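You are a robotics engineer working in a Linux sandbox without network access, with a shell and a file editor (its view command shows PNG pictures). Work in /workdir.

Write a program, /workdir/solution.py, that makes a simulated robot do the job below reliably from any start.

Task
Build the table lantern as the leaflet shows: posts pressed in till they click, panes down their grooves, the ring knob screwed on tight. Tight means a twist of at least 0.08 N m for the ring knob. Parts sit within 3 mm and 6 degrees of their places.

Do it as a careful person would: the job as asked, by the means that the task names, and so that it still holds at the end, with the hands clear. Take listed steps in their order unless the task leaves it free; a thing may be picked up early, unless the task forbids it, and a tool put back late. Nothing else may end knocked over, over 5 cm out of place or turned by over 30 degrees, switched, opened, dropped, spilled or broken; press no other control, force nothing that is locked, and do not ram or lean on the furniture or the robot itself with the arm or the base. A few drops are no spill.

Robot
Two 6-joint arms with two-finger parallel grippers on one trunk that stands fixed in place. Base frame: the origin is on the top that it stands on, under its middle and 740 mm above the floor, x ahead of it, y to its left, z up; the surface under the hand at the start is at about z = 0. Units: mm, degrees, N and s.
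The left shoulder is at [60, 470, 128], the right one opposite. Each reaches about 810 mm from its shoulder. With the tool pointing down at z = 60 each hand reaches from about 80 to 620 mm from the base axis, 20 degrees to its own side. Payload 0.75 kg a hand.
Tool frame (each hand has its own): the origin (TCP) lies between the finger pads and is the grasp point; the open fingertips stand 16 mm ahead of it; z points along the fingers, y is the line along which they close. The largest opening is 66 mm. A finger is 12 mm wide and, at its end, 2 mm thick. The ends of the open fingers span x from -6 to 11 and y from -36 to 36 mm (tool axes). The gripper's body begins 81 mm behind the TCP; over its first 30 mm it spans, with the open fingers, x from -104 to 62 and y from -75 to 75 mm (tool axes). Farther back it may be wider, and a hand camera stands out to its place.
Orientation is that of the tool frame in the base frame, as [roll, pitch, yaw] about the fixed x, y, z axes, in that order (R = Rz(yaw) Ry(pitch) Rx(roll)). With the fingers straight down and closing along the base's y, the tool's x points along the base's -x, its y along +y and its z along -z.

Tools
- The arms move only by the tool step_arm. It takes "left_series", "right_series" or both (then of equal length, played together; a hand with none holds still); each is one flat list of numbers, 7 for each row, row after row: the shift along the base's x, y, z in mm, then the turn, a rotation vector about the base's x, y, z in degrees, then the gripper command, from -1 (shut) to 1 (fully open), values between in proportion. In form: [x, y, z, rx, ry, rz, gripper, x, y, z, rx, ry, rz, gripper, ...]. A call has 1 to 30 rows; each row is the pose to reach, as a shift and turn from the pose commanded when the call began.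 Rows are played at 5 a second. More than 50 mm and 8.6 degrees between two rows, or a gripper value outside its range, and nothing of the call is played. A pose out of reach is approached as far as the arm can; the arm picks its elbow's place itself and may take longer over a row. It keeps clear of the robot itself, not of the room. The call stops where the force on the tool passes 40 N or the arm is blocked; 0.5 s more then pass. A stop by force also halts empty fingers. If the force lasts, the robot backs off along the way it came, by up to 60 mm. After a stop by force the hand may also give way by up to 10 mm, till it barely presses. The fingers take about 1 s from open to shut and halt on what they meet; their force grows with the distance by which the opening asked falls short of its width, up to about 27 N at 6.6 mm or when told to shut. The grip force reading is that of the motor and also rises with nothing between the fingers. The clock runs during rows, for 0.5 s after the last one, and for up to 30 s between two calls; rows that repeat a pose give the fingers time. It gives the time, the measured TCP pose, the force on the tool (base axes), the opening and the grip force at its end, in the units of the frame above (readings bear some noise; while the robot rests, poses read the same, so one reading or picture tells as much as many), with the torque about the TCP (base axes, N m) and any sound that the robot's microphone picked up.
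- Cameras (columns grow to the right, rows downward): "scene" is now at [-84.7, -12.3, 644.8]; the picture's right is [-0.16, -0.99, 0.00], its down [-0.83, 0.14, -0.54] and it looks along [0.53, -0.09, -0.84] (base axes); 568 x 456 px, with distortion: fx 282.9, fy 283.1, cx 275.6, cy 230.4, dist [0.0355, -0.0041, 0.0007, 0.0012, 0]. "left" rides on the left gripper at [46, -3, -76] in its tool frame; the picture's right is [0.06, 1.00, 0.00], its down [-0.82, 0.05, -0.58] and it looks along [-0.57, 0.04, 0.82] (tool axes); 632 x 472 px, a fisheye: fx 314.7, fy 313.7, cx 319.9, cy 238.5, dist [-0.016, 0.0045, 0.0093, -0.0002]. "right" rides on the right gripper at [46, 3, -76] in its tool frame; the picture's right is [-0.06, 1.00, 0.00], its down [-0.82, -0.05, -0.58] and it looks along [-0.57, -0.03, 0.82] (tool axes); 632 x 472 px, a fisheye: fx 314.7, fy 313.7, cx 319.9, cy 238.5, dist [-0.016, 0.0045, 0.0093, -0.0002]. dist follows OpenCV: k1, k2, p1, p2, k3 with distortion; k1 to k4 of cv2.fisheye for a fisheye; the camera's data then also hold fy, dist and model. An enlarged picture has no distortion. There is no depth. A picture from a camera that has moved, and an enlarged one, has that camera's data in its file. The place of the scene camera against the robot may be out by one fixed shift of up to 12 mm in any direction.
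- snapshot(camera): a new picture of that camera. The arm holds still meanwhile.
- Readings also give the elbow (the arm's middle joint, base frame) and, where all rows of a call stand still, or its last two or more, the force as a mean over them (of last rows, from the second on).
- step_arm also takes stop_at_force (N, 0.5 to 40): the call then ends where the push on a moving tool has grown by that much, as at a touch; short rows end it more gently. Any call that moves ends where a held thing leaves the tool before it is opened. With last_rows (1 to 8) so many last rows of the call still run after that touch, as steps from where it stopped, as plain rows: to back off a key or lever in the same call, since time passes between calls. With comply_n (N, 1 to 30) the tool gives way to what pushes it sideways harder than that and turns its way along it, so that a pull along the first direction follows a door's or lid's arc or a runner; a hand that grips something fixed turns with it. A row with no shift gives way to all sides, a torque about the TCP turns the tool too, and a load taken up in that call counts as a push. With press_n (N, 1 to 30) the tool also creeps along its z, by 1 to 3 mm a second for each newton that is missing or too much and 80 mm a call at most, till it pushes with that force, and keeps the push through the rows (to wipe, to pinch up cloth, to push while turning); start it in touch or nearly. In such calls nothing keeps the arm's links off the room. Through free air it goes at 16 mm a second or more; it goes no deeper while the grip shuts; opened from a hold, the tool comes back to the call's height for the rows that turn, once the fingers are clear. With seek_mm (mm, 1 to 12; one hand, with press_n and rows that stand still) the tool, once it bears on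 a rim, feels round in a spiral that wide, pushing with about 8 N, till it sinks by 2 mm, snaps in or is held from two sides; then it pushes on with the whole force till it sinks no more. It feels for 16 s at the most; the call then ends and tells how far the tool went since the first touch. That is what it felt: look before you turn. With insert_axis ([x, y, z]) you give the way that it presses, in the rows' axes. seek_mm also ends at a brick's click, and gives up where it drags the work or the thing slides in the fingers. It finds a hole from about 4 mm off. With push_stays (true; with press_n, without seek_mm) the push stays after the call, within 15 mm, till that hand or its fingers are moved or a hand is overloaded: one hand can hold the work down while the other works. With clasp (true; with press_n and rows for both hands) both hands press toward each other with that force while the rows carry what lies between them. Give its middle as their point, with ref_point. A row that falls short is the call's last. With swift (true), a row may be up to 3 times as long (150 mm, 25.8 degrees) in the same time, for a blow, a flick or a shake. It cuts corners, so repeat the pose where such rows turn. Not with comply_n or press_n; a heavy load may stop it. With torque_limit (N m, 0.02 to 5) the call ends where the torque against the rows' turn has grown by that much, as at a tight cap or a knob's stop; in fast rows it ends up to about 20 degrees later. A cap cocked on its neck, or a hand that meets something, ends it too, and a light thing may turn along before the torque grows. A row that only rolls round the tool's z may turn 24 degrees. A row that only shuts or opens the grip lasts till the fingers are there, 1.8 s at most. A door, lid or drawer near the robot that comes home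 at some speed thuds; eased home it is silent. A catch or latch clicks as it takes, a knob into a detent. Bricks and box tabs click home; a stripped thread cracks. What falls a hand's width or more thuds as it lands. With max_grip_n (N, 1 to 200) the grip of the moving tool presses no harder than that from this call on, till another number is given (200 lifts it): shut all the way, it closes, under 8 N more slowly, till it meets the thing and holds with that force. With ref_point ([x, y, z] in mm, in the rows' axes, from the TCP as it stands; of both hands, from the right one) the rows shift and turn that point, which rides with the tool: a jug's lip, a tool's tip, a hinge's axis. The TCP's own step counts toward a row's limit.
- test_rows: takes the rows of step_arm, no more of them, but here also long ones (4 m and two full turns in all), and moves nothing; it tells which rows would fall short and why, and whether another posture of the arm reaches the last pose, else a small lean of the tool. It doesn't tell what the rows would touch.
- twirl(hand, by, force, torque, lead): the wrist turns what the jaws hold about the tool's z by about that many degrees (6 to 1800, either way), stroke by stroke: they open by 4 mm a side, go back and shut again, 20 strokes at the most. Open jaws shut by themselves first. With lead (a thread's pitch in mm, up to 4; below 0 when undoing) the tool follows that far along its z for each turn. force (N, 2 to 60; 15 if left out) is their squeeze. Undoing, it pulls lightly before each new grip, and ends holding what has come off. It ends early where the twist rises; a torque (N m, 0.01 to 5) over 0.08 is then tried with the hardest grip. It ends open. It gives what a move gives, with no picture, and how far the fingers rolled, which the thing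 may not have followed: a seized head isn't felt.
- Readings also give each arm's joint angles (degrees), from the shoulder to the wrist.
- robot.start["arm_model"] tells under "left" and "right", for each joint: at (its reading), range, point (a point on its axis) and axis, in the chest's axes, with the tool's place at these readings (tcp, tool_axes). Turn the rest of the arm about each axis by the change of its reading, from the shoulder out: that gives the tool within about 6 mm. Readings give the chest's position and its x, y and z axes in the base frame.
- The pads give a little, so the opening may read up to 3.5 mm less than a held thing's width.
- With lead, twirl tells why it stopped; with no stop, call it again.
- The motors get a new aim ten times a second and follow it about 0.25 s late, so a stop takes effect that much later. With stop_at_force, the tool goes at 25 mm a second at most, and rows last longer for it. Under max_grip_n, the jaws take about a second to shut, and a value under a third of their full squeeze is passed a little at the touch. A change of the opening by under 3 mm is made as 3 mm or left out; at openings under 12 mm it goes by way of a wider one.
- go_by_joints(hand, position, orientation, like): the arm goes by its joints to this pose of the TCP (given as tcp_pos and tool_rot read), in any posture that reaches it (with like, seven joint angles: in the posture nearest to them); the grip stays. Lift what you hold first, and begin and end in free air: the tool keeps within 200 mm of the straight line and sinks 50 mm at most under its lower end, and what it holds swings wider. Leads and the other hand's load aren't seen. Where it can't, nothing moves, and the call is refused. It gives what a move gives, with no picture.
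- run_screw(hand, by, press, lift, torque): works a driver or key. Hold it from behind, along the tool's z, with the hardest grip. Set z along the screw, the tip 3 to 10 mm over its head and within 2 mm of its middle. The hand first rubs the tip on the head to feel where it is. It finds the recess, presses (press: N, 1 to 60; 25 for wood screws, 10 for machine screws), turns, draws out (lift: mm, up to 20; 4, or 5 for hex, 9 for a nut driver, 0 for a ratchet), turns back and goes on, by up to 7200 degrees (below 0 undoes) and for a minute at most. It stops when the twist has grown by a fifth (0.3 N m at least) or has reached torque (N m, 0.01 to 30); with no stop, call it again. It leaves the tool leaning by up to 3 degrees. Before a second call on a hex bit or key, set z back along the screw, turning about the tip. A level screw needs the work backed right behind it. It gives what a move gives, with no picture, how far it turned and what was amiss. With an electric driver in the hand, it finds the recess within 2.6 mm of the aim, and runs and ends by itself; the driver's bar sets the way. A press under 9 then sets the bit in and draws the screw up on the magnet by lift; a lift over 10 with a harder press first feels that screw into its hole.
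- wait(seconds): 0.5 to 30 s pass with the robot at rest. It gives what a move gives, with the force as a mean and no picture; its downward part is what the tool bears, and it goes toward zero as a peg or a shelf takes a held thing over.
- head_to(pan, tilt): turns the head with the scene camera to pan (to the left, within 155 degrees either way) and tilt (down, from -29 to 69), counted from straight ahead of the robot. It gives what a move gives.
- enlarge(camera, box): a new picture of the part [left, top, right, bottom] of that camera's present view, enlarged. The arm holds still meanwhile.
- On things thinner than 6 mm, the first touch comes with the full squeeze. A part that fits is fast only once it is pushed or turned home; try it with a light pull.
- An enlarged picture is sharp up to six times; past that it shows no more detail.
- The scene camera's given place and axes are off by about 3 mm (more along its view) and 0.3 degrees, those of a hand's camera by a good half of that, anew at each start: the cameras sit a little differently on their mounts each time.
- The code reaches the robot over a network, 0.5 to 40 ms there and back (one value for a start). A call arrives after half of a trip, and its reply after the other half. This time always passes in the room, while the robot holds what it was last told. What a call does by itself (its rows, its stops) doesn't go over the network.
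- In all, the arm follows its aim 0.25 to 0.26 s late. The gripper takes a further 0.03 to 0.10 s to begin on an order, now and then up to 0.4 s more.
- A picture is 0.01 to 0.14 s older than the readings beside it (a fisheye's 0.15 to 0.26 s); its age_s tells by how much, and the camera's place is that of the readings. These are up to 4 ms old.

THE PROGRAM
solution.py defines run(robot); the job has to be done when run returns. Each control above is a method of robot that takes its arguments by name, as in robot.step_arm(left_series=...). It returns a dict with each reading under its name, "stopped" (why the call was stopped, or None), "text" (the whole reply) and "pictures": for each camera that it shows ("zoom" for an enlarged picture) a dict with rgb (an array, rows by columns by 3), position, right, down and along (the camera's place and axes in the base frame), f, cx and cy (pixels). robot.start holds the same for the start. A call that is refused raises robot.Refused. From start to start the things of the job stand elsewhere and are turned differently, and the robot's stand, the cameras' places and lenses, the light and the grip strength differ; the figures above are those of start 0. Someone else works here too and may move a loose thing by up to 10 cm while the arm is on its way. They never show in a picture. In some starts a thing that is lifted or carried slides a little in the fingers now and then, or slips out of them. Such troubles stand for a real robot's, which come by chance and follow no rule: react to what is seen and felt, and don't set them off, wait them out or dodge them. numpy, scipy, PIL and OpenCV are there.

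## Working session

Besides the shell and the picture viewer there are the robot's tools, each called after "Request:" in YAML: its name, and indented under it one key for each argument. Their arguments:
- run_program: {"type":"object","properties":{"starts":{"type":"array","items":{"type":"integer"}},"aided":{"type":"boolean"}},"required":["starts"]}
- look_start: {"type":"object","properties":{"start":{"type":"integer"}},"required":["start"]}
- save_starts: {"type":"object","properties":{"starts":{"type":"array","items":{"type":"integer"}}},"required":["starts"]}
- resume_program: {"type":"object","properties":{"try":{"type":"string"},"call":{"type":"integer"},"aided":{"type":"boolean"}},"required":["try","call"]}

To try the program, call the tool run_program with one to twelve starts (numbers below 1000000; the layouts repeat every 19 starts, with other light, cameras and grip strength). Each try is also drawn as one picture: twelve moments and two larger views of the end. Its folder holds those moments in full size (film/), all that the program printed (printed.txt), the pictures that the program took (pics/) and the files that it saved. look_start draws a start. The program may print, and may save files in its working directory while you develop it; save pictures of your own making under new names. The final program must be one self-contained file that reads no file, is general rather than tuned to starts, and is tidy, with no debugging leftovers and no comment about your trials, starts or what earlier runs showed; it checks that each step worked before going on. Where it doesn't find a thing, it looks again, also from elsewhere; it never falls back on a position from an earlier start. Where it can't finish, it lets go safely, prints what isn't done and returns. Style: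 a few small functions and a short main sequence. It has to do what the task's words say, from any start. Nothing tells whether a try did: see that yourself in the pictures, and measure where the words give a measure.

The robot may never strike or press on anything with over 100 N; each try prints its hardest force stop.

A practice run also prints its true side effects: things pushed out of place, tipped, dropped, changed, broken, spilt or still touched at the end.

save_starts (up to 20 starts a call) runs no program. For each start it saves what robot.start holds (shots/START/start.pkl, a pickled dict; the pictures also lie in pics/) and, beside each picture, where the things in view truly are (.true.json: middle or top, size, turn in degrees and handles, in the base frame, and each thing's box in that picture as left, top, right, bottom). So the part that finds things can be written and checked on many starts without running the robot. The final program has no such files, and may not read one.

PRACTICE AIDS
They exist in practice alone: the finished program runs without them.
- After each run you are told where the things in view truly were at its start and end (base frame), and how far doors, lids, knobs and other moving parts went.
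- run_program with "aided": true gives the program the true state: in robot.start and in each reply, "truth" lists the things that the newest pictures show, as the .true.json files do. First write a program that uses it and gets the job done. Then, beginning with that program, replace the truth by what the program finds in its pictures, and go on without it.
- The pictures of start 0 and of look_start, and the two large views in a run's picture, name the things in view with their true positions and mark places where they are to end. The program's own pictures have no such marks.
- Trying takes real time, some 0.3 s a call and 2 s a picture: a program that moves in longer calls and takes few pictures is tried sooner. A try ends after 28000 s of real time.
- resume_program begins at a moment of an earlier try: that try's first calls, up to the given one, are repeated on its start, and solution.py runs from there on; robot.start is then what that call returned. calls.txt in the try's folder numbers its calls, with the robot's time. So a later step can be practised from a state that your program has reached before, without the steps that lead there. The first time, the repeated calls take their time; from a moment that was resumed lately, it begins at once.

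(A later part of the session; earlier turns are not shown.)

```bash
cd /workdir && cat src/a_geo.py src/b_shapes.py src/b2_parts.py src/d_kin.py
```

```text
import collections
import contextlib
import dataclasses
import functools
import itertools

import cv2
import numpy as np
from scipy.linalg import block_diag
from scipy.sparse.csgraph import dijkstra
from scipy.spatial import ConvexHull, KDTree
from scipy.spatial.distance import cdist
from scipy.spatial.transform import Rotation

inv, norm = np.linalg.inv, np.linalg.norm


class Trouble(Exception):
    """A step did not work out."""


# ---------------------------------------------------------------- poses (4 x 4, mm and degrees)

def shift(x=0.0, y=0.0, z=0.0):
    T = np.eye(4)
    T[:3, 3] = x, y, z
    return T


def turn(x=0.0, y=0.0, z=0.0):
    T = np.eye(4)
    T[:3, :3] = Rotation.from_rotvec([x, y, z], degrees=True).as_matrix()
    return T


def pose_of(twist):
    return shift(*twist[:3]) @ turn(*twist[3:])


def twist_of(T):
    return np.r_[T[:3, 3], Rotation.from_matrix(T[:3, :3]).as_rotvec(degrees=True)]


def apply(T, points):
    """Points of frame T in its parent frame; T may be a stack of poses."""
    moved = np.asarray(points, float) @ np.swapaxes(T[..., :3, :3], -1, -2)
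    return moved + (T[:3, 3] if T.ndim == 2 else T[..., None, :3, 3])


def between(A, B, share):
    """The pose that share of the way from A to B."""
    return A @ pose_of(share * twist_of(inv(A) @ B))


def yaw_of(T):
    return np.degrees(np.arctan2(T[1, 0], T[0, 0]))


def carry(T):
    """The 6 x 6 matrix that turns a small twist in frame T into one in T's parent frame."""
    A = np.kron(np.eye(2), T[:3, :3])
    A[:3, 3:] = np.radians(np.cross(T[:3, 3], T[:3, :3].T).T)
    return A


def spread(mm, degrees):
    """Covariance of a twist with these standard deviations."""
    return np.diag(np.r_[np.broadcast_to(mm, 3), np.broadcast_to(degrees, 3)] ** 2.0)


def turned(T, cov, point=(0, 0, 0)):
    """The covariance of a twist along the base frame's axes at this point of frame T, as one in frame T."""
    A = carry(shift(*point)) @ np.kron(np.eye(2), T[:3, :3].T)
    return A @ cov @ A.T


# ---------------------------------------------------------------- shapes of the parts

class Shape:
    """Points along the edges that pictures show, convex solids that hide, and boxes to keep clear of."""

    def __init__(self):
        self.solids, self.boxes = [], []
        self.points, self.along = np.zeros((0, 3)), np.zeros((0, 3))
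        self.faces, self.round = np.zeros((0, 2, 3)), np.zeros(0, bool)

    @property
    def middle(self):
        return (self.points.min(0) + self.points.max(0)) / 2

    def edge(self, a, b, faces=np.zeros((2, 3)), is_round=False):
        n = int(np.ceil(norm(b - a) / 1.5))
        self.points = np.vstack([self.points, a + np.outer((np.arange(n) + 0.5) / n, b - a)])
        self.along = np.vstack([self.along, np.tile((b - a) / norm(b - a), (n, 1))])
        self.faces = np.concatenate([self.faces, np.tile(faces, (n, 1, 1))])
        self.round = np.r_[self.round, [is_round] * n]

    def outline(self, corners, faces=np.zeros((2, 3))):
        for a, b in zip(corners, np.roll(corners, 1, 0)):
            self.edge(a, b, faces)
        return self

    def solid(self, *rings, edges=True):
        hull = ConvexHull(np.vstack(rings))
        self.solids.append(np.unique(hull.equations.round(6), axis=0))
        for i, neighbours in enumerate(hull.neighbors if edges else ()):
            for j in neighbours[neighbours > i]:
                faces = hull.equations[[i, j], :3]
                if faces[0] @ faces[1] < 0.99999:
                    ends = hull.points[np.intersect1d(hull.simplices[i], hull.simplices[j])]
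                    self.edge(*ends, faces, faces[0] @ faces[1] > 0.9)
        return self

    def box(self, half, low, high, x=0.0, y=0.0):
        self.boxes.append((shift(x, y, (low + high) / 2), np.r_[np.broadcast_to(half, 2), (high - low) / 2]))
        return self

    def add(self, other, T=np.eye(4)):
        self.boxes += [(T @ middle, half) for middle, half in other.boxes]
        self.solids += [planes @ inv(T) for planes in other.solids]
        self.points = np.vstack([self.points, apply(T, other.points)])
        self.along = np.vstack([self.along, other.along @ T[:3, :3].T])
        self.faces = np.concatenate([self.faces, other.faces @ T[:3, :3].T])
        self.round = np.r_[self.round, other.round]
        return self

    def gaps(self, points):
        """At least so far are the points from the solids."""
        return np.min([(planes[:, :3].astype(np.float32) @ points.T + planes[:, 3:].astype(np.float32)).max(0)
                       for planes in self.solids], 0)

    def hides(self, eye, points):
        hidden = np.zeros(len(points), bool)
        for planes in self.solids:
            rate = (points - eye) @ planes[:, :3].T
            cross = -(planes[:, :3] @ eye + planes[:, 3] + 0.08) / np.where(rate == 0, 1e-12, rate)
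            hidden |= np.where(rate < 0, cross, 0).max(1) < np.where(rate >= 0, cross, 1).min(1).clip(max=1)
        return hidden


def square(half, z, x=0.0, y=0.0):
    """Corners of a level square, or of a rectangle if half is a pair."""
    return np.c_[np.array([[1, 1], [-1, 1], [-1, -1], [1, -1]]) * half + [x, y], [z] * 4].astype(float)


def circle(radius, z, sides=48):
    a = np.arange(sides) * 2 * np.pi / sides
    return np.c_[radius * np.cos(a), radius * np.sin(a), [z] * sides]



def base_shape():
    S = Shape().solid(square(66, 4.5), square(66, 22.9)).outline(square(65, 24))
    S.solid(circle(24, 24), circle(24, 34)).outline(circle(20.6, 34))
    for x, y, _ in square(50, 0):
        S.outline(square(5.77, 24, x, y)).outline(square(4.77, 22.9, x, y))
    return S.box(66, 0, 24).box(20, 24, 34)


def candle_shape():
    return Shape().solid(circle(20, 0), circle(20, 70)).box(18, 0, 70).box(2, 70, 77)


def post_shape():
    S = Shape()
    for yaw in QUARTERS:
        S.add(Shape().solid(square(3, 0, 5, 5), square(3, 110.3, 5, 5), square(2.05, 115.3, 5.95, 5.95)), turn(z=yaw))
    return S.solid(square(4, -13.5), square(4, 122.4), square(2.2, 124.2)).box(8, 0, 115).box(4, -14, 124)


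def pane_shape():
    """The glass hardly shows, so the edges are those of its print."""
    S = Shape()
    for half, angle in (((39.5, 52), 0), ((36.3, 48.9), 0), ((1, 30), 0), ((1, 30), 60), ((1, 30), 120)):
        S.add(Shape().outline(square(half, 0), FLAT), shift(z=57) @ turn(x=90) @ turn(z=angle))
    return S.box((45.5, 1.5), 0, 114)


def frame_shape():
    S = Shape()
    for yaw in QUARTERS:
        bar = Shape().solid(square((61, 10.5), 0, 0, 50.5), square((61, 10.5), 12, 0, 50.5), edges=False)
        for half in (61, 40):
            bar.edge(np.array([half, half, 0.]), np.array([half, half, 12.]))
        S.add(bar.outline(square(4.4, 12, 50, 50)).box((61, 10.5), 0, 12, 0, 50.5), turn(z=yaw))
    for half, z in itertools.product((61, 40), (0, 12)):
        S.outline(square(half, z))
    return S


def roof_shape():
    S = Shape().solid(square(58, 8), square(58, 11)).solid(square(56, 11), square(17, 45))
    S.solid(square(16.9, 45), square(16.9, 66)).solid(circle(3, 66, 24), circle(3, 74.3, 24))
    return S.box(39, 0, 8).box(58, 8, 14).box(40, 14, 30).box(17, 30, 66).box(3, 66, 75)


def knob_shape():
    S = Shape().solid(circle(12, 0), circle(12, 9), circle(6.7, 14)).outline(circle(4.4, 0, 24))
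    rings = [apply(shift(z=29) @ turn(y=a) @ shift(x=13.9), circle(2.95, 0, 16)) for a in range(0, 360, 15)]
    for ring, after in zip(rings, rings[1:] + rings[:1]):
        P, way = Shape().solid(ring, after), (after - ring).mean(0)
        keep = np.abs(P.along @ way) > 0.9 * norm(way)
        P.points, P.along, P.faces, P.round = P.points[keep], P.along[keep], P.faces[keep], P.round[keep] | True
        S.add(P)
    return S.box(11, 0, 12).box((17, 3), 12, 46)


def board_shape(half, height, slot):
    S = Shape().solid(square(half, 0), square(half, height - 0.7), square(np.subtract(half, 0.7), height))
    for x in SLOTS:
        S.outline(square(slot, height, x))
    return S.box(half, 0, height)


def leaflet_shape():
    sheet = Shape().outline(square((210, 148), 0)).box((210, 148), -5, 0)
    return Shape().add(sheet, shift(0, -19, 135) @ turn(x=61.3)).box((210, 96), 0, 30)


@functools.lru_cache(64)
def hand_shape(gap, sweep=0):
    """The gripper in its tool frame, with the space that its fingers sweep in opening by so much more."""
    S = Shape()
    for side in (1, -1):
        tip, middle, root = (np.array([[x, side * (gap / 2 + y), z] for x in xs for y in np.add(ys, [0, sweep / 2])])
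                             for xs, ys, z in FINGER)
        S.solid(tip, middle).solid(middle, root, edges=False)
    keep = S.points[:, 2] > -28
    S.points, S.along, S.faces, S.round = S.points[keep], S.along[keep], S.faces[keep], S.round[keep]
    for half, x, front, back in (((20, 75), 0, -58, -100), ((80, 28), -36, -82, -135), ((36, 36), 0, -82, -235)):
        S.solid(square(half, front, x), square(half, back, x), edges=False)
    return S


def hand_balls(gap):
    """Balls (x, y, z, radius) that cover the gripper in its tool frame, the fingers' first."""
    z = np.r_[15.7, 8, 0, np.arange(-10, -70, -10)]
    xs, ys, zs = (np.array(v) for v in zip(*FINGER))
    balls = [np.c_[np.interp(-z, -zs, x), side * (gap / 2 + np.interp(-z, -zs, y)), z, 0 * z]
             for x in xs.T for y in ys.T for side in (1, -1)]
    balls += [[[0, y, -84, 22] for y in (-56, -28, 0, 28, 56)], [[x, 0, -108, 30] for x in (-86, -45, 0)]]
    return np.vstack([*balls, [[50, 0, -76, 15], [0, 0, -150, 38], [0, 0, -200, 38]]])


FLAT = np.array([[0, 0, 1], [0, 0, -1]])
QUARTERS = 0, 90, 180, 270
SLOTS = -75, -25, 25, 75
FINGER = ((-1.27, 8.58), (0, 1.4), 15.7), ((-16.1, 17.8), (3.65, 20.8), -30), ((-26, 25), (5, 28), -58)

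# ---------------------------------------------------------------- kinematics

def spins(axis, degrees):
    """Turns about the y (1) or z (2) axis by each of the angles."""
    c, s = np.cos(np.radians(degrees)), np.sin(np.radians(degrees))
    i, j = (axis + 1) % 3, (axis + 2) % 3
    T = np.tile(np.eye(4), (*np.shape(degrees), 1, 1))
    T[..., i, i], T[..., j, j], T[..., j, i], T[..., i, j] = c, c, s, -s
    return T


class Linkage:
    """One arm's joints: waist, shoulder, elbow, forearm roll, wrist pitch and wrist roll."""
    AXES = 2, 1, 1, 2, 1, 2
    USED = [0, 1, 3, 4, 5, 6]

    def __init__(self, model, chest):
        shoulder, elbow, wrist = np.array(model['point'])[[1, 3, 5]]
        mirror = model['axis'][0][2]
        self.signs = np.array([mirror, 1, 1, mirror, 1, mirror])
        self.shoulder = shoulder + chest
        self.upper, self.fore, self.hand = norm(elbow - shoulder), norm(wrist - elbow), norm(model['tcp'] - wrist)
        ahead = (elbow - shoulder) @ np.cross(model['axis'][1], [0, 0, 1])
        self.crank = np.degrees(np.arctan2(ahead, (elbow - shoulder)[2])) - model['at'][1]
        self.low, self.high = np.array(model['range'])[self.USED].T
        self.links = [shift(*self.shoulder), np.eye(4), shift(*(turn(y=self.crank) @ shift(z=self.upper))[:3, 3]),
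                      shift(z=self.fore), np.eye(4), np.eye(4)]

    def frames(self, q):
        """The frame after each joint, and the tool's, for one set of angles or many."""
        T, frames = np.eye(4), []
        for link, axis, angle in zip(self.links, self.AXES, np.moveaxis(q, -1, 0)):
            T = T @ link @ spins(axis, angle)
            frames.append(T)
        return frames + [T @ shift(z=self.hand)]

    def tool(self, q):
        return self.frames(q)[-1]

    def angles(self, T):
        """The angles for one tool pose or many; nan where the arm is too short."""
        x, y, z = np.moveaxis(T[..., :3, 3] - self.hand * T[..., :3, 2] - self.shoulder, -1, 0)
        cosine = (x * x + y * y + z * z - self.upper ** 2 - self.fore ** 2) / (2 * self.upper * self.fore)
        bend = np.arccos(np.where(np.abs(cosine) < 1, cosine, np.nan))
        lean = np.arctan2(np.hypot(x, y), z) - np.arctan2(self.fore * np.sin(bend), self.upper + self.fore * cosine)
        waist, lean, bend = np.degrees([np.arctan2(y, x), lean, bend])
        W = spins(1, -lean - bend) @ spins(2, -waist) @ T
        wrist = np.degrees([np.arctan2(W[..., 1, 2], W[..., 0, 2]), np.arccos(W[..., 2, 2].clip(-1, 1)),
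                            np.arctan2(W[..., 2, 1], -W[..., 2, 0])])
        return np.stack([waist, lean - self.crank, bend + self.crank, *wrist], -1)

    def loads(self, q):
        """A measure of the arm's own weight on each joint."""
        *frames, tool = self.frames(q)
        masses = (2, frames[2][:3, 3], 0.4), (3, frames[3][:3, 3], 0.5), (6, apply(tool, [0, 0, -110]), 0.9)
        return np.array([sum(m * np.cross(F[:3, axis], F[:3, 3] - p)[2] for link, p, m in masses if j < link) / 500
                         for j, (F, axis) in enumerate(zip(frames, self.AXES))])

    def slopes(self, q):
        """The tool's twist, in its own frame, for one degree of each joint."""
        *frames, tool = self.frames(q)
        return np.array([carry(inv(tool) @ F)[:, 3 + axis] for F, axis in zip(frames, self.AXES)]).T
```

```bash
cd /workdir && ls runs/047_start1 && cat runs/047_start1/log.txt 2>/dev/null | tail -40
```

```text
a0_left.jpg
a64_left.jpg
aoff_left.jpg
b0_left.jpg
b64_left.jpg
boff_left.jpg
calls.txt
film
film.png
fits
log.txt
pics
printed.txt
solution.py
[323.1 354.9  -0.2] 110.79543455202392 [ 18.3   3.5 126.1 -27.6  65.8  40.4]
  [000 c369] left>pane 0.85 n406 d[-1.2  1.5  0.1 -0.   0.6 -0.4] chi3 sd[0.6 0.7 0.2 0.3 0.4 0.3]
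  [001 c369] left>pane board 0.79 n667 d[ 0.6 -0.7 -1.6  0.1 -0.  -0.2] chi6 sd[0.7 0.4 0.4 0.3 0.1 0.2]
  tip [-89.9   0.2   2.4]
a0 [([336.0, 398.0, 2.0], 83.0, 90), ([310.0, 255.0, 13.0], -97.0, 0)] [1.5, 3.8, 0.2] 0.0
  tip [-10.5  -1.1  82.1]
a64 [([336.0, 398.0, 2.0], 83.0, 90), ([310.0, 255.0, 13.0], -97.0, 0)] [0.1, -0.5, -1.3] 0.0
  tip [-10.1  -0.8 143. ]
aoff [([336.0, 398.0, 2.0], 83.0, 90), ([310.0, 255.0, 13.0], -97.0, 0)] [-0.1, 0.3, -1.8] 0.0
 peer left [  2.3 -14.9 116.8  -0.2  78.  107.5]
  [002 c380] left>pane board 0.78 n481 d[ 2.2  0.3  0.5  0.   0.1 -0.2] chi0 sd[0.9 0.5 0.9 0.3 0.2 0.4]
  [003 c380] left>pane 0.90 n450 d[-7.5  2.   4.2  0.  -6.9 -0.1] chi7 sd[0.6 0.8 0.3 0.3 0.5 0.3]
[328.2 352.4  -0.3] 97.88014395548655 [ 19.    6.9 125.2 -33.5  68.9  44.6]
  [004 c382] left>pane 0.84 n478 d[ 1.5  1.2 -1.1  0.1  0.1 -0.2] chi3 sd[0.6 0.6 0.2 0.3 0.3 0.3]
  [005 c382] left>pane board 0.79 n798 d[ 0.2  0.4 -1.1 -0.   0.   0.1] chi3 sd[0.7 0.3 0.3 0.2 0.1 0.3]
  tip [-89.6   0.5   2. ]
b0 [([336.0, 396.0, 2.0], 82.0, 90), ([310.0, 253.0, 13.0], -98.0, 0)] [1.6, 3.8, 0.2] 0.0
  tip [-10.7  -0.9  81.2]
b64 [([336.0, 395.0, 2.0], 82.0, 90), ([310.0, 252.0, 13.0], -98.0, 0)] [0.0, 0.8, -1.6] 0.0
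  tip [-10.1  -0.8 142.2]
boff [([336.0, 395.0, 2.0], 82.0, 90), ([310.0, 252.0, 13.0], -98.0, 0)] [-0.5, 0.3, -1.9] 0.0
 peer left [  1.6 -15.1 116.9  -0.1  78.3 106.8]
  [006 c394] left>pane board 0.76 n546 d[ 3.5  0.1  0.6 -0.1  0.1 -0.2] chi1 sd[0.9 0.4 0.8 0.3 0.2 0.4]
  [007 c394] left>pane 0.89 n495 d[-2.   1.8  0.6  0.  -0.2 -0.1] chi4 sd[0.6 0.8 0.3 0.3 0.4 0.3]
```

```bash
cd /workdir && cat src/c_vision.py src/e_world.py
```

```text
# ---------------------------------------------------------------- fitting shapes to pictures

BINS = 12


class View:
    """An undistorted picture, its camera's pose and, by direction, the edge nearest to each pixel."""

    def __init__(self, picture, pose):
        self.pose, self.rgb = pose, picture['rgb']
        self.f, self.centre = picture['f'], np.array([picture['cx'], picture['cy']])
        self.size = np.array(self.rgb.shape[1::-1])
        self.use(*find_edges(self.rgb))

    def use(self, place, angle):
        self.edges, self.angles = np.vstack([place, [[1e4, 1e4]]]).astype(np.float32), angle
        self.nearest = np.full((BINS, *self.rgb.shape[:2]), -1, np.int32)
        pixel = np.clip(np.rint(place).astype(int), 0, self.size - 1)
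        for b in range(BINS):
            chosen = np.flatnonzero(np.abs((angle - b * 180 / BINS + 90) % 180 - 90) < 17)
            if len(chosen):
                index = np.full(self.rgb.shape[:2], -1, np.int32)
                index[pixel[chosen, 1], pixel[chosen, 0]] = chosen
                _, label = cv2.distanceTransformWithLabels((index < 0).astype(np.uint8), cv2.DIST_L2, 5,
                                                           labelType=cv2.DIST_LABEL_PIXEL)
                self.nearest[b] = index[index >= 0][label - 1]

    def leave_out(self, placed):
        """Forgets the edges that these pairs of a shape and its pose account for."""
        keep = np.ones(len(self.angles), bool)
        for shape, T in placed:
            points, along = visible(self, shape, T, placed, 3000)
            pixels, ahead = (self.project(apply(T, p)) for p in (points, points + along))
            for (du, dv), near in zip(ahead - pixels, KDTree(self.edges[:-1]).query_ball_point(pixels, 3.5)):
                keep[near] &= np.abs(np.cos(np.radians(self.angles[near]) - np.arctan2(dv, du))) > 0.3
        self.use(self.edges[:-1][keep], self.angles[keep])

    def pixels(self, in_camera):
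        return self.f * in_camera[..., :2] / np.maximum(in_camera[..., 2:], 1.0) + self.centre

    def project(self, points):
        return self.pixels(apply(inv(self.pose), points))

    def inside(self, pixels, margin=4):
        return ((pixels > margin) & (pixels < self.size - 1 - margin)).all(-1)

    def to_edge(self, pixels, normals):
        """The way from each pixel to the nearest edge that runs across its normal."""
        b = np.rint(np.arctan2(normals[..., 1], normals[..., 0]) * (BINS / np.pi)).astype(int) % BINS
        at = np.clip(pixels + 0.5, 0, self.size - 1).astype(int)
        return self.edges[self.nearest[b, at[..., 1], at[..., 0]]] - pixels


def find_edges(rgb):
    """Sub-pixel places of a picture's colour edges and the directions of their normals."""
    smooth = cv2.GaussianBlur(np.log(rgb.astype(np.float32) + 25), (0, 0), 1.0)
    gx, gy = (cv2.Scharr(smooth, -1, *d, scale=1 / 32) for d in ((1, 0), (0, 1)))
    xx, xy, yy = ((a * b).mean(2) for a, b in ((gx, gx), (gx, gy), (gy, gy)))
    strength = np.sqrt((xx + yy + np.hypot(xx - yy, 2 * xy)) / 2)
    xx, xy, yy = (cv2.GaussianBlur(m, (0, 0), 1.2) for m in (xx, xy, yy))
    angle = np.arctan2(2 * xy, xx - yy) / 2
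    u, v = np.meshgrid(*(np.arange(n, dtype=np.float32) for n in rgb.shape[1::-1]))
    nu, nv = np.cos(angle), np.sin(angle)
    before, after = (cv2.remap(strength, u + s * nu, v + s * nv, cv2.INTER_LINEAR,
                               borderMode=cv2.BORDER_REPLICATE) for s in (-1, 1))
    clear = np.hypot(xx - yy, 2 * xy) > 0.7 * (xx + yy)
    on = (strength > before) & (strength >= after) & clear & (strength > max(0.012, 3 * np.median(strength)))
    step = (after - before)[on] / (2 * (2 * strength - before - after)[on])
    return np.c_[u[on] + step * nu[on], v[on] + step * nv[on]], np.degrees(angle[on])


def visible(view, shape, T, others, most):
    """Edge points and their directions, in the shape's frame, that the view shows of it at pose T."""
    eye = (inv(T) @ view.pose)[:3, 3]
    sight = shape.points - eye
    sight /= norm(sight, axis=1, keepdims=True)
    first, second = np.einsum('nij,nj->in', shape.faces, sight)
    edge_on = (shape.faces.prod(1).sum(1) < -0.99) & (np.abs(first) < 0.22)
    keep = (~shape.round | (first * second < 0)) & ~edge_on & (norm(np.cross(shape.along, sight), axis=1) > 0.1)
    keep &= view.inside(view.project(apply(T, shape.points))) & (apply(inv(view.pose) @ T, shape.points)[:, 2] > 20)
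    index = np.flatnonzero(keep)[::1 + keep.sum() // (6 * most)]
    for other, place in ((shape, T), *others):
        into = inv(place) @ T
        index = index[~other.hides(apply(into, eye), apply(into, shape.points[index]))]
    cell = (view.project(apply(T, shape.points[index])) // 4).astype(int)
    index = index[np.sort(np.unique(cell @ [1, 4096], return_index=True)[1])]
    index = index[np.linspace(0, len(index) - 1, min(most, len(index))).astype(int)]
    return shape.points[index], shape.along[index]


def misfit(view, samples, poses, slopes=True):
    """For each pose and edge point: the distance to the picture's edge, its part along the normal,
    and how that part changes with a twist of the shape."""
    points, along = (s.astype(np.float32) for s in samples)
    M = (inv(view.pose) @ poses).astype(np.float32)
    back = M[:, :3, :3].transpose(0, 2, 1)
    p, d = points @ back + M[:, None, :3, 3], along @ back
    depth = np.maximum(p[..., 2:], 1.0)
    ray = p[..., :2] / depth
    normal = (d[..., :2] - ray * d[..., 2:])[..., ::-1] * np.float32([-1, 1])
    normal /= np.hypot(normal[..., :1], normal[..., 1:]) + 1e-9
    way = view.to_edge(view.f * ray + view.centre.astype(np.float32), normal)
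    across = (way * normal).sum(-1)
    distance = np.maximum(np.abs(across), np.hypot(way[..., 0], way[..., 1]) - 1.5)
    if not slopes:
        return distance
    pull = (np.concatenate([normal, -(normal * ray).sum(-1, keepdims=True)], -1) * (view.f / depth)) @ M[:, :3, :3]
    return distance, across, np.concatenate([pull, np.radians(np.cross(points, pull))], -1)


def poses_of(T, twists):
    P = np.tile(np.eye(4), (len(twists), 1, 1))
    P[:, :3, :3] = Rotation.from_rotvec(twists[:, 3:], degrees=True).as_matrix()
    P[:, :3, 3] = twists[:, :3]
    return T @ P


def match(distance, reach):
    """The share of the edge points that lie within about this reach (pixels) of an edge."""
    return np.exp(-(distance / reach) ** 2 / 2).mean(1)


def descend(view, samples, T, prior, twists, reaches):
    """Draws each of the twists of T to the edges within ever shorter reach."""
    for reach in reaches:
        distance, across, slope = (x.astype(float) for x in misfit(view, samples, poses_of(T, twists)))
        weight = 1 / (1 + (distance / reach) ** 2) ** 2
        pull = (slope * weight[..., None]).transpose(0, 2, 1) / (reach ** 2 * max(1, distance.shape[1] / 150))
        sureness = pull @ slope
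        twists = twists + np.linalg.solve(sureness + prior, pull @ across[..., None] - prior @ twists[..., None])[..., 0]
    return twists, match(distance, reach), sureness


Fit = collections.namedtuple('Fit', 'pose score sureness count', defaults=(0.0, None, 0))


def fit(view, shape, T, cov, others, tries=2500):
    """The shape's pose near T, the share of its edges found there, the pose's inverse covariance and the number
    of edge points in view; cov is the covariance of T's error as a twist in the shape's frame."""
    samples, prior, random = visible(view, shape, T, others, 200), inv(cov), np.random.default_rng(0)
    if len(samples[0]) < 20:
        return Fit(T)
    slope = misfit(view, samples, T[None])[2][0]
    reach = np.clip(np.sqrt(np.mean((slope @ cov * slope).sum(1))) / 4, 2, 14)
    twists = random.multivariate_normal(np.zeros(6), cov, tries, method='cholesky')
    score = match(misfit(view, [s[::2] for s in samples], poses_of(T, twists), False), reach)
    twists = np.vstack([np.zeros(6), twists[np.argsort(-score)[:60]]])
    twists, score, _ = descend(view, samples, T, prior, twists, np.geomspace(1.5 * reach, 1.5, 9))
    for count in (40, 20):
        best = twists[np.argmax(score - 0.004 * (twists @ prior * twists).sum(1))]
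        samples = visible(view, shape, T @ pose_of(best), others, 500)
        if len(samples[0]) < 20:
            return Fit(T)
        sureness = descend(view, samples, T, prior, best[None], [4.0])[2][0]
        twists = np.vstack([best, random.multivariate_normal(best, inv(sureness / 30 + prior), count, method='cholesky')])
        twists, score, sureness = descend(view, samples, T, prior, twists, [3, 2, 1.5, 1, 1, 1])
    i = np.argmax(score - 0.004 * (twists @ prior * twists).sum(1))
    return Fit(T @ pose_of(twists[i]), score[i], sureness[i], len(samples[0]))


def likely_poses(view, shape, rests, spots):
    """These poses, each moved to where it suits the view best within 80 mm of each spot; the likeliest first."""
    steps, likely = np.array(list(itertools.product(range(-78, 80, 4), repeat=2))), []
    for (x, y), rest in itertools.product(spots, rests):
        poses = np.tile(shift(x, y) @ rest, (len(steps), 1, 1))
        samples = visible(view, shape, poses[0], (), 64)
        if len(samples[0]) >= 20:
            poses[:, :2, 3] += steps
            poses = poses[np.argsort(-match(misfit(view, [s[::4] for s in samples], poses, False), 3.5))[:80]]
            score = match(misfit(view, samples, poses, False), 3.5)
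            likely.append((score.max(), poses[score.argmax()]))
    return [T for _, T in sorted(likely, key=lambda c: -c[0])[:200]]


def search_fallen(view, shape, spot, others):
    """Fits of a shape that has fallen near a spot, where it may lean on others or lie on them."""
    corners, boxes, fits = box_points(shape), boxes_of(others), []
    rests = poses_of(np.eye(4), np.c_[np.zeros((1500, 3)), Rotation.random(1500, 0).as_rotvec(degrees=True)])
    rests[:, :3, 3] = -np.c_[(rests[:, :3, :3] @ shape.middle)[:, :2], apply(rests, corners)[..., 2].min(1)]
    for T in likely_poses(view, shape, rests, square(80, 0, *spot[:2])[:, :2])[:40]:
        for _ in range(2):
            sight = view.pose[:3, 3] - apply(T, shape.middle)
            sight = np.r_[sight / norm(sight), 0, 0, 0]
            nearer = poses_of(np.eye(4), np.outer(np.arange(0, 200, 3), sight)) @ T
            T = nearer[np.argmax(box_gaps(apply(nearer, corners), boxes).min(1) > -3)]
            found = fit(view, shape, T, turned(T, spread(4, 6) + np.outer(sight, sight) * 200, shape.middle), others, 400)
            T = found.pose
            if found.score < 0.35:
                break
        if box_gaps(apply(T, corners), boxes).min() > -7:
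            fits.append(found)
    return fits


def search(view, shape, rests, others):
    """Where on the table, and in which of these resting poses, a shape fits best; and that fit."""
    likely = [T for T in likely_poses(view, shape, rests, itertools.product(range(20, 680, 160), range(-480, 481, 160)))
              if box_gaps(apply(T, shape.points.mean(0, keepdims=True)), boxes_of(others)) > 1]
    fits = [(T, fit(view, shape, T, turned(T, spread([3, 3, 6], [0.7, 0.7, 5])), others, 200)) for T in likely[:16]]
    return max(fits, key=lambda c: c[1].score, default=(None, Fit(None)))


# ---------------------------------------------------------------- what is known of all poses

class Node:
    """A frame that rides on a parent frame. The belief holds the covariance of its error."""

    def __init__(self, belief, parent, local, cov):
        self.belief, self.parent, self.local = belief, parent, local
        self.at = slice(len(belief.cov), len(belief.cov) + len(cov))
        belief.cov = block_diag(belief.cov, cov)
        belief.nodes.append(self)

    @property
    def pose(self):
        return self.local if self.parent is None else self.parent.pose @ self.local

    def own_slopes(self):
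        return np.eye(6)

    def slopes(self):
        """This frame's twist for a change of each of the belief's unknowns."""
        J = np.zeros((6, len(self.belief.cov))) if self.parent is None else carry(inv(self.local)) @ self.parent.slopes()
        J[:, self.at] = self.own_slopes()
        return J

    def correct(self, step):
        self.local = self.local @ pose_of(step)

    def doubt(self, cov):
        self.belief.cov[self.at, self.at] += cov

    def put(self, parent, local, cov):
        """Forgets what was known of this frame."""
        self.parent, self.local = parent, local
        self.belief.cov[self.at] = self.belief.cov[:, self.at] = 0
        self.doubt(cov)

    def attach(self, parent):
        """Lets it ride on another frame from where it is now."""
        A = np.eye(len(self.belief.cov))
        self.local, A[self.at] = self.belief.relate(parent, self)
        self.parent, self.belief.cov = parent, A @ self.belief.cov @ A.T


class Joints(Node):
    """An arm's linkage, whose true angles differ from the readings by errors that depend on the posture."""

    def __init__(self, belief, linkage):
        spreads = np.repeat([1.3, 0.4, 0.4, 0.6], 6)
        super().__init__(belief, None, np.eye(4), np.diag(spreads ** 2))
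        self.linkage, self.errors, self.reading, self.q = linkage, np.zeros(len(spreads)), None, None

    def terms(self, q):
        terms = np.ones(6), np.sin(np.radians(q)), np.cos(np.radians(q)), self.linkage.loads(q)
        return np.hstack([np.diag(t) for t in terms])

    def reading_at(self, q):
        return q - self.terms(q - self.q + self.reading) @ self.errors

    def own_slopes(self):
        return self.linkage.slopes(self.q) @ self.terms(self.reading)

    def correct(self, step=0.0):
        self.errors = self.errors + step
        self.q = self.reading + self.terms(self.reading) @ self.errors
        self.local = self.linkage.tool(self.q)


class Belief:
    """A Kalman filter over the poses of the arms, the cameras and the things."""

    def __init__(self):
        self.nodes, self.cov = [], np.zeros((0, 0))

    def things(self):
        return [node for node in self.nodes if isinstance(node, Thing)]

    def relate(self, a, b):
        """The pose of b on a (None: the base frame), and its slopes."""
        if a is None:
            return b.pose, b.slopes()
        T = inv(a.pose) @ b.pose
        return T, b.slopes() - carry(inv(T)) @ a.slopes()

    def error(self, a, b):
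        """The covariance of b's pose on a."""
        J = self.relate(a, b)[1]
        return J @ self.cov @ J.T

    def learn(self, a, b, measured, sureness):
        """Takes in a measured pose of b on a, with its inverse covariance."""
        total = np.zeros(len(self.cov))
        for _ in range(3):
            T, J = self.relate(a, b)
            gain = self.cov @ J.T @ np.linalg.solve(np.eye(6) + sureness @ J @ self.cov @ J.T, sureness)
            step = gain @ (twist_of(inv(T) @ measured) + J @ total) - total
            total += step
            for node in self.nodes:
                node.correct(step[node.at])
        cov = self.cov - gain @ J @ self.cov
        self.cov = (cov + cov.T) / 2


class Thing(Node):
    def __init__(self, belief, name, shape, parent=None, local=np.eye(4), cov=np.zeros((6, 6))):
        super().__init__(belief, parent, local, cov)
        self.name, self.shape = name, shape

    def family(self):
        """Itself and the things that ride on it."""
        return [self] + [t for child in self.belief.things() if child.parent is self for t in child.family()]

    def slack(self):
        """The covariance of the twist by which it may have moved unseen."""
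        return spread(1, 1)

    def whole(self):
        """Its shape with all that rides on it, but for what is transparent."""
        S = Shape()
        for thing in self.family():
            if thing is self or thing.shape.solids:
                S.add(thing.shape, inv(self.pose) @ thing.pose)
        return S


def camera_pose(picture):
    T = shift(*picture['position'])
    T[:3, :3] = Rotation.from_matrix(np.array([picture[k] for k in ('right', 'down', 'along')]).T).as_matrix()
    return T


def stitched(tiles, f):
    """One picture of focal length f, put together from enlarged pictures of one camera."""
    starts = [-np.array([t['cx'], t['cy']]) * f / t['f'] for t in tiles]
    low = np.min(starts, 0)
    size = np.max([s + np.multiply(t['rgb'].shape[1::-1], f / t['f']) for s, t in zip(starts, tiles)], 0) - low
    rgb = np.zeros((int(size[1]), int(size[0]), 3), np.uint8)
    for start, t in zip(starts, tiles):
        move = np.c_[np.eye(2) * f / t['f'], start - low]
        cv2.warpAffine(t['rgb'], move, rgb.shape[1::-1], rgb, borderMode=cv2.BORDER_TRANSPARENT)
    return dict(rgb=rgb, f=f, cx=-low[0], cy=-low[1])


FOUND = 0.5     # the share of a thing's edges that a picture must show


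class Camera(Node):
    def __init__(self, belief, robot, name, parent, local, cov):
        super().__init__(belief, parent, local, cov)
        self.robot, self.name, self.data = robot, name, robot.start['pictures'][name]

    def view(self, points, f=0):
        """An enlarged picture of these points (None if they are out of sight), of focal length f if one is given."""
        p, size = apply(inv(self.pose), points), self.data['rgb'].shape[1::-1]
        off = np.hypot(p[:, 0], p[:, 1]) + 1e-9
        angle = np.arctan2(off, p[:, 2])
        radius = self.data['f'] * (angle if self.parent else np.tan(angle))
        pixels = (p[:, :2] * (radius / off)[:, None] + [self.data['cx'], self.data['cy']])[angle < 0.95]
        low, high = np.clip([pixels.min(0, initial=1e4), pixels.max(0, initial=0)], 0, size)
        if min(high - low) < 8:
            return None
        counts = np.ceil((high - low) / size * f / self.data['f']).clip(1).astype(int)
        boxes = [np.clip(low + (high - low) * np.add(cell, [[0], [1]]) / counts + [[-8], [8]], 0, size)
                 for cell in np.ndindex(*counts)]
        tiles = [self.robot.enlarge(camera=self.name, box=box.astype(int).ravel().tolist())['pictures']['zoom']
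                 for box in boxes]
        if self.parent:
            self.parent.track(camera_pose(tiles[0]) @ inv(self.parent.mount), self.parent.joints.reading)
        return View(stitched(tiles, f) if f else tiles[0], self.pose)

    def others(self, thing):
        return [(t.shape, t.pose) for t in self.belief.things() if t not in thing.family()]

    def see(self, view, thing, least=FOUND):
        """Fits the thing, with what rides on it, to the view and learns from that; tells whether it was found."""
        view.pose, shape = self.pose, thing.whole()
        cov = 3 * self.belief.error(self, thing) + spread(0.3, 0.2)
        found = fit(view, shape, thing.pose, cov, self.others(thing))
        if 0 < found.score < 0.75:
            moved = fit(view, shape, thing.pose, cov + thing.slack(), self.others(thing))
            if moved.score > max(found.score + 0.12, FOUND + 0.05):
                thing.doubt(thing.slack())
                found = moved
        return self.learn(thing, found, least)

    def learn(self, thing, found, least=FOUND):
        if found.score >= least:
            self.belief.learn(self, thing, inv(self.pose) @ found.pose, found.sureness / 12)
        return found.score >= least

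    def discover(self, view, part):
        """Searches the whole view for a part that rests on the table; tells whether it was found."""
        view.pose = self.pose
        rest, found = search(view, part.whole(), part.rests(), self.others(part))
        if found.score < part.kind.likeness:
            return False
        part.put(None, rest, turned(rest, spread([10, 10, 0.2], [0.1, 0.1, 6])))
        return self.learn(part, found)

    def guesses(self, view, part):
        """The few likeliest poses of a fallen part, each with its covariance."""
        others = self.others(part)
        view.leave_out(others)
        rest, flat = search(view, part.shape, part.rests(), others)
        ranked = [(found, 1, found.pose, spread(6, 6)) for found in search_fallen(view, part.shape, part.fell, others)]
        ranked.append((flat, 1.25, rest, spread([7, 7, 0.2], [0.1, 0.1, 5])))
        guesses = []
        for found, weight, T, cov in sorted(ranked, key=lambda c: c[1] * c[0].count * (0.35 - c[0].score)):
            corners = apply(T, box_points(part.shape)) if found.score > 0.42 else None
            if corners is not None and all(cdist(corners, apply(U, box_points(part.shape))).min(1).max() > 20 for U, _ in guesses):
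                guesses.append((T, turned(T, cov, part.shape.middle)))
        return guesses[:3]

    def view_of(self, *things):
        """An enlarged picture of where the things may be."""
        points = []
        for thing in things:
            unsure = 2.5 * np.sqrt(np.diag(self.belief.error(self, thing))[:3]) + 6
            points += [apply(thing.pose, thing.whole().points[::8] + unsure * corner)
                       for corner in itertools.product((-1, 1), repeat=3)]
        return self.view(np.vstack(points))

    def look(self, *things):
        """Looks at the things in one picture; tells for each whether it was found."""
        view = self.view_of(*things)
        return [view is not None and self.see(view, thing) for thing in things]
```

```bash
cd /workdir && cat src/f_arm.py src/g_plan.py
```

```text
# ---------------------------------------------------------------- moving an arm

PLAY = np.array([0.35, 0.17, 0.43, 0.08, 0.08, 0.26])   # degrees by which each moving joint trails its aim,
DRAG = np.array([0, 0.38, 0, 0, 0, 0])                  # more of that for each unit of load,
SAG = np.array([0, 0.82, 0.53, 0.5, 0.5, 0])            # and degrees by which it gives way to that load
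SWAY = spread(1.2, 0.3)                                 # the tool's error beyond the joints' errors
PER_DEGREE = np.array([8, 9, 6, 3, 3.5, 1.5])           # mm that the hand travels for a degree of each joint
STIFFNESS = np.array([3.8, 3.8, 3.2, 1.7, 1.7, 1.7])    # N m for each degree that a joint is short of its aim
SHOULDER, ROLL = np.eye(6)[[1, 5]]


class Hand(Thing):
    """One arm's tool frame, with its camera, and the moves that make up for the joints' friction."""

    def __init__(self, belief, robot, side):
        self.robot, self.linkage = robot, Linkage(robot.start['arm_model'][side], np.array([0, 0, 128.0]))
        self.joints = Joints(belief, self.linkage)
        super().__init__(belief, side, None, self.joints, np.eye(4), SWAY)
        self.heard = ''
        self.note(robot.start)
        self.mount = inv(self.read) @ camera_pose(robot.start['pictures'][side])
        self.camera = Camera(belief, robot, side, self, self.mount, spread(1.7, 0.2))
        self.opening, self.other = 66.0, None
        self.lose_aim()

    @property
    def q(self):
        return self.joints.q

    @property
    def load(self):
        return next((thing for thing in self.belief.things() if thing.parent is self), None)

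    def lose_aim(self):
        """For when the robot has changed the commanded pose by itself."""
        self.bias = np.zeros(6)
        self.aim, self.aim_known = self.aim_for(self.joints.reading, 0), False

    def aim_for(self, reading, way):
        """What to command so that joints that move this way (1 or -1) come to rest at these readings."""
        load = self.linkage.loads(reading)
        return reading + self.bias - SAG * load + way * (PLAY + DRAG * np.abs(load))

    def find_aim(self):
        """In free air: commands the present pose outright, so that later rows start from a known pose."""
        if not self.aim_known:
            self.lose_aim()
            T = self.linkage.tool(self.aim)
            turned = Rotation.from_matrix(T[:3, :3]).as_euler('xyz', degrees=True)
            with contextlib.suppress(self.robot.Refused):
                self.note(self.robot.go_by_joints(hand=self.name, position=T[:3, 3].tolist(), orientation=turned.tolist(),
                                                  like=self.reply[self.name + '_joint angles']))
                self.aim_known = True

    def note(self, reply):
        """Takes in the readings of a reply."""
        self.reply = reply
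        self.gap, self.force, self.torque = (reply[f'{self.name}_{what}'] for what in ('finger_gap', 'force', 'ft_torque'))
        self.shape = hand_shape(round(self.gap, 1))
        self.heard += reply.get('text', '').partition('heard:')[2].partition('\n')[0]
        read = shift(*reply[self.name + '_tcp_pos'])
        read[:3, :3] = Rotation.from_euler('xyz', reply[self.name + '_tool_rot'], degrees=True).as_matrix()
        self.track(read, np.array(reply[self.name + '_joint angles'])[Linkage.USED] * self.linkage.signs)

    def track(self, read, reading):
        """Takes in the tool's pose as the motors read it, given joint readings near it."""
        self.read = read
        J, miss = self.linkage.slopes(reading), twist_of(inv(self.linkage.tool(reading)) @ self.read)
        reading = reading + J.T @ np.linalg.solve(J @ J.T + spread(1.5, 1), miss)
        if self.joints.reading is not None:
            kept = np.exp(-norm((reading - self.joints.reading) * PER_DEGREE) / 400)
            self.local = pose_of(kept * twist_of(self.local))
            self.belief.cov[self.at] *= kept
            self.belief.cov[:, self.at] *= kept
            self.doubt((1 - kept ** 2) * SWAY)
        self.joints.reading = reading
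        self.joints.correct()

    def angles(self, T):
        return self.linkage.angles(T @ inv(self.local))

    def pose_at(self, q):
        return self.linkage.tool(q) @ self.local

    def spare(self, q):
        """Degrees left to the nearest joint limit, those of a nearly straight elbow counting less."""
        inward = self.linkage.signs[0]
        low = np.array([min(76.5 * inward, -62 * inward), -100, 20, -170, 10, -172])
        high = np.array([max(76.5 * inward, -62 * inward), 68, 145, 170, 124, 172])
        reading = q - self.q + self.joints.reading
        return np.nan_to_num(np.minimum((reading - low) * [1, 1, 0.25, 1, 1, 1], high - reading).min(-1), nan=-99)

    def reach(self, T):
        """The joint angles for tool poses that have to be reached."""
        q = self.angles(T)
        if self.spare(q).min() < -2:
            raise Trouble(f'the {self.name} arm cannot reach')
        return q

    def follow(self, path, hold=1, free=True):
        """Plays true joint angles row by row. In free air it learns how far the arm sags from its aim."""
        at, aim, aims, used = self.joints.reading, self.aim, [], False
        for q in path:
            reading = self.joints.reading_at(q)
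            moves = np.abs(reading - at) * PER_DEGREE > 0.25
            aim = np.where(moves, self.aim_for(reading, np.sign(reading - at)), aim)
            at, used = np.where(moves, reading, at), used | moves
            aims.append(aim)
        self.play(aims + aims[-1:] * hold)
        if free and self.aim_known:
            self.bias = np.clip(self.bias + 0.4 * used * (at - self.joints.reading).clip(-1, 1), -2, 2)

    def play(self, aims):
        """Commands these joint angles, with rows in between where the steps are long."""
        steps, aims = itertools.pairwise([self.aim, *aims]), []
        for a, b in steps:
            way = twist_of(inv(self.linkage.tool(a)) @ self.linkage.tool(b))
            turning = norm(way[3:]) / (8 if (a != b)[:5].any() else 23)
            aims += list(np.linspace(a, b, int(max(norm(way[:3]) / 46, turning)) + 2)[1:])
        for first in range(0, len(aims), 30):
            start, rows = self.linkage.tool(self.aim), []
            for self.aim in aims[first:first + 30]:
                T = self.linkage.tool(self.aim)
                rows += [*(T - start)[:3, 3], *twist_of(T @ inv(start))[3:], self.opening / 33 - 1]
            try:
                self.note(self.robot.step_arm(**{self.name + '_series': [float(x) for x in rows]}))
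            except self.robot.Refused as refusal:
                self.lose_aim()
                raise Trouble(f'a move of the {self.name} arm was refused: {refusal}')
            if self.reply['stopped'] or 'out of reach' in self.reply['text']:
                self.lose_aim()
            if self.reply['stopped']:
                raise Trouble(f'the {self.name} arm was {self.reply["stopped"]}')

    def swing(self, postures):
        """Goes through the postures by the joints."""
        path = []
        for a, b in itertools.pairwise([self.q, *postures]):
            ways = np.array([self.linkage.slopes(q) @ (b - a) for q in np.linspace(a, b, 5)])
            rows = int(max(norm(ways[:, :3], axis=1).max() / 36, norm(ways[:, 3:], axis=1).max() / 6.5)) + 1
            path += [*np.linspace(a, b, rows + 1)[1:], b]
        self.follow(path, 2)

    def straight(self, start, end, pace):
        """The postures along the straight way between two tool poses, pace mm apart."""
        way = twist_of(inv(start) @ end)
        rows = int(max(norm(way[:3]), 3 * norm(way[3:])) / pace) + 1
        return self.reach(np.array([between(start, end, (i + 1) / rows) for i in range(rows)]))

    def line(self, T, pace=10.0, **how):
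        self.follow(self.straight(self.pose, T, pace), **how)

    def settle(self, T, point, within=0.8, tries=5):
        """In free air, takes this point of the tool frame to where it is at the pose T. The big joints
        stick and slip by millimetres, so the wrist takes out what is left sideways."""
        for _ in range(tries):
            miss, twist = apply(T, point) - apply(self.pose, point), twist_of(T @ inv(self.pose))[3:]
            if norm(miss[:2]) > 4 or abs(miss[2]) > 2 or norm(twist[:2]) > 0.9:
                self.line(T)
            elif norm(miss[:2]) > within or abs(twist[2]) > 0.5:
                J = carry(shift(*-apply(self.pose, point)) @ self.pose) @ self.linkage.slopes(self.q)
                weight = np.array([1, 1, 0.2, 0.5, 0.5, 1.2])
                step = np.linalg.lstsq(weight[:, None] * J[:, 3:], weight * np.r_[miss, twist], rcond=None)[0]
                self.follow([self.q + np.r_[0, 0, 0, step]])
            else:
                break

    def lean(self, newtons, point):
        """The change of aim with which this point of the tool frame bears down that much harder."""
        J = carry(shift(*-apply(self.pose, point)) @ self.pose) @ self.linkage.slopes(self.q)
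        return -np.degrees(J[2] * newtons / 1000) / STIFFNESS

    def grip(self, opening):
        self.opening = opening
        self.play([self.aim] * 3)

    def relax(self, extra=0.0):
        """Centres each joint's aim in its friction, so that the arm has no urge to creep."""
        self.play([self.aim_for(self.joints.reading, 0) + extra])

    def spin(self, degrees):
        """Rolls the tool about its own axis."""
        self.play([self.aim + ROLL * degrees])


# ---------------------------------------------------------------- keeping clear

def robot_shape():
    """The table top, the camera mast and the feet of the arms."""
    S = Shape().box(2000, -500, 0).box(45, 0, 40).box((80, 30), 0, 750, -55)
    for y in (470, -470):
        S.box(95, 0, 25, 60, y).box(60, 0, 165, 60, y)
    return S


def box_points(shape):
    """Points along the edges of a shape's boxes."""
    points = []
    for middle, half in shape.boxes:
        grid = np.array(list(itertools.product(*(np.linspace(-1, 1, int(h / 12) + 2) for h in half))))
        points.append(apply(middle, grid[(np.abs(grid) == 1).sum(1) > 1] * half))
    return np.vstack(points)


def boxes_of(placed):
    """The boxes of these pairs of a shape and its pose."""
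    return [(T @ middle, half) for shape, T in placed for middle, half in shape.boxes]


def box_gaps(points, boxes):
    """Each point's distance to the nearest box."""
    least = np.full(points.shape[:-1], 1e3, np.float32)
    for middle, half in boxes:
        beyond = np.abs(apply(inv(middle).astype(np.float32), points.astype(np.float32))) - half.astype(np.float32)
        outside = np.maximum(beyond, 0)
        deepest = np.maximum(np.maximum(beyond[..., 0], beyond[..., 1]), beyond[..., 2])
        least = np.minimum(least, np.where(deepest > 0, np.sqrt(np.einsum('...i,...i', outside, outside)), deepest))
    return least


def arm_balls(hand, q, balls):
    """Centres and radii of these balls of the tool frame, followed by seven along the arm's links."""
    frames = hand.linkage.frames(q)
    shoulder, elbow, wrist = (frames[i][..., None, :3, 3] for i in (1, 2, 4))
    links = [a + np.array(shares)[:, None] * (b - a) for a, b, shares in
             ((shoulder, elbow, [0.5, 0.75, 1]), (elbow, wrist, [0.2, 0.4, 0.6, 0.8]))]
    centres = np.concatenate([apply(frames[-1] @ hand.local, balls[:, :3]), *links], -2)
    return centres, np.r_[balls[:, 3], 35, 35, 45, 30, 30, 32, 32]


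def clearance(hand, q, balls=None, ignore=()):
    """For each posture, the least distance (mm) from the arm to everything else. Without balls that stand
    for the gripper, it counts as it is now, with its load."""
    if balls is None:
        carried = [apply(t.local, box_points(t.shape)) for t in hand.family()[1:]]
        balls = np.vstack([hand_balls(hand.gap), *(np.c_[points, 0 * points[:, 0]] for points in carried)])
    centres, radii = arm_balls(hand, q, balls)
    boxes = boxes_of((t.shape, t.pose) for t in hand.belief.things() if t.parent is not hand and t not in ignore)
    gaps = [box_gaps(centres, boxes) - radii]
    far = np.r_[np.abs(balls[:, 2] + 175) > 40, [False] * 7]
    for mine, theirs, their_radii in ((far, centres[..., -7:, :], radii[-7:] - 25),
                                      (slice(None), *arm_balls(hand.other, hand.other.q, hand_balls(hand.other.gap)[::2]))):
        apart = norm(centres[..., mine, None, :] - theirs[..., None, :, :], axis=-1)
        gaps.append((apart - their_radii).min(-1) - radii[mine])
    return np.concatenate(gaps, -1).min(-1)


def route(hand, goal, squeeze):
    """The postures by way of which the arm gets to the goal, if any. It keeps well clear of everything,
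    except that within squeeze mm of either end it may be as near to things as it is there."""
    ends = np.array([hand.q, goal])
    room = clearance(hand, ends) - 1
    random = np.random.default_rng(squeeze)
    stops = hand.q + random.random((200, 1)) * (goal - hand.q)
    stops += random.normal([0, -15, -10, 0, 0, 0], [15, 15, 20, 15, 20, 15], stops.shape) * random.random((200, 1)) * 1.5
    stops = np.vstack([ends - 8 * SHOULDER, ends - 16 * SHOULDER, stops])
    stops = np.vstack([ends, stops[(hand.spare(stops) > 0.5) & (clearance(hand, stops) > 25)]])
    length = cdist(stops * PER_DEGREE, stops * PER_DEGREE)
    cost = length + 60

    @functools.cache
    def clear(i, j):
        q = np.linspace(stops[i], stops[j], int(length[i, j] / 12) + 2)
        needed = (room + 0.15 * (cdist(q * PER_DEGREE, ends * PER_DEGREE) - squeeze).clip(0)).min(1).clip(max=25)
        return (clearance(hand, q) >= needed).all()

    while clear.cache_info().currsize < 1000:
        before, way = dijkstra(cost, indices=1, return_predecessors=True)[1], [0]
        if before[0] < 0:
            break
        while way[-1] != 1:
            way.append(before[way[-1]])
        blocked = [(i, j) for i, j in zip(way, way[1:]) if not clear(i, j)]
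        if not blocked:
            return stops[way[1:]]
        for i, j in blocked:
            cost[i, j] = cost[j, i] = np.inf


def travel(hand, goal):
    """Takes the arm to a posture by a way that keeps clear of everything."""
    hand.find_aim()
    for squeeze in (0, 40, 100):
        way = route(hand, goal, squeeze)
        if way is not None:
            return hand.swing(way)
    raise Trouble(f'no clear way for the {hand.name} arm')
```

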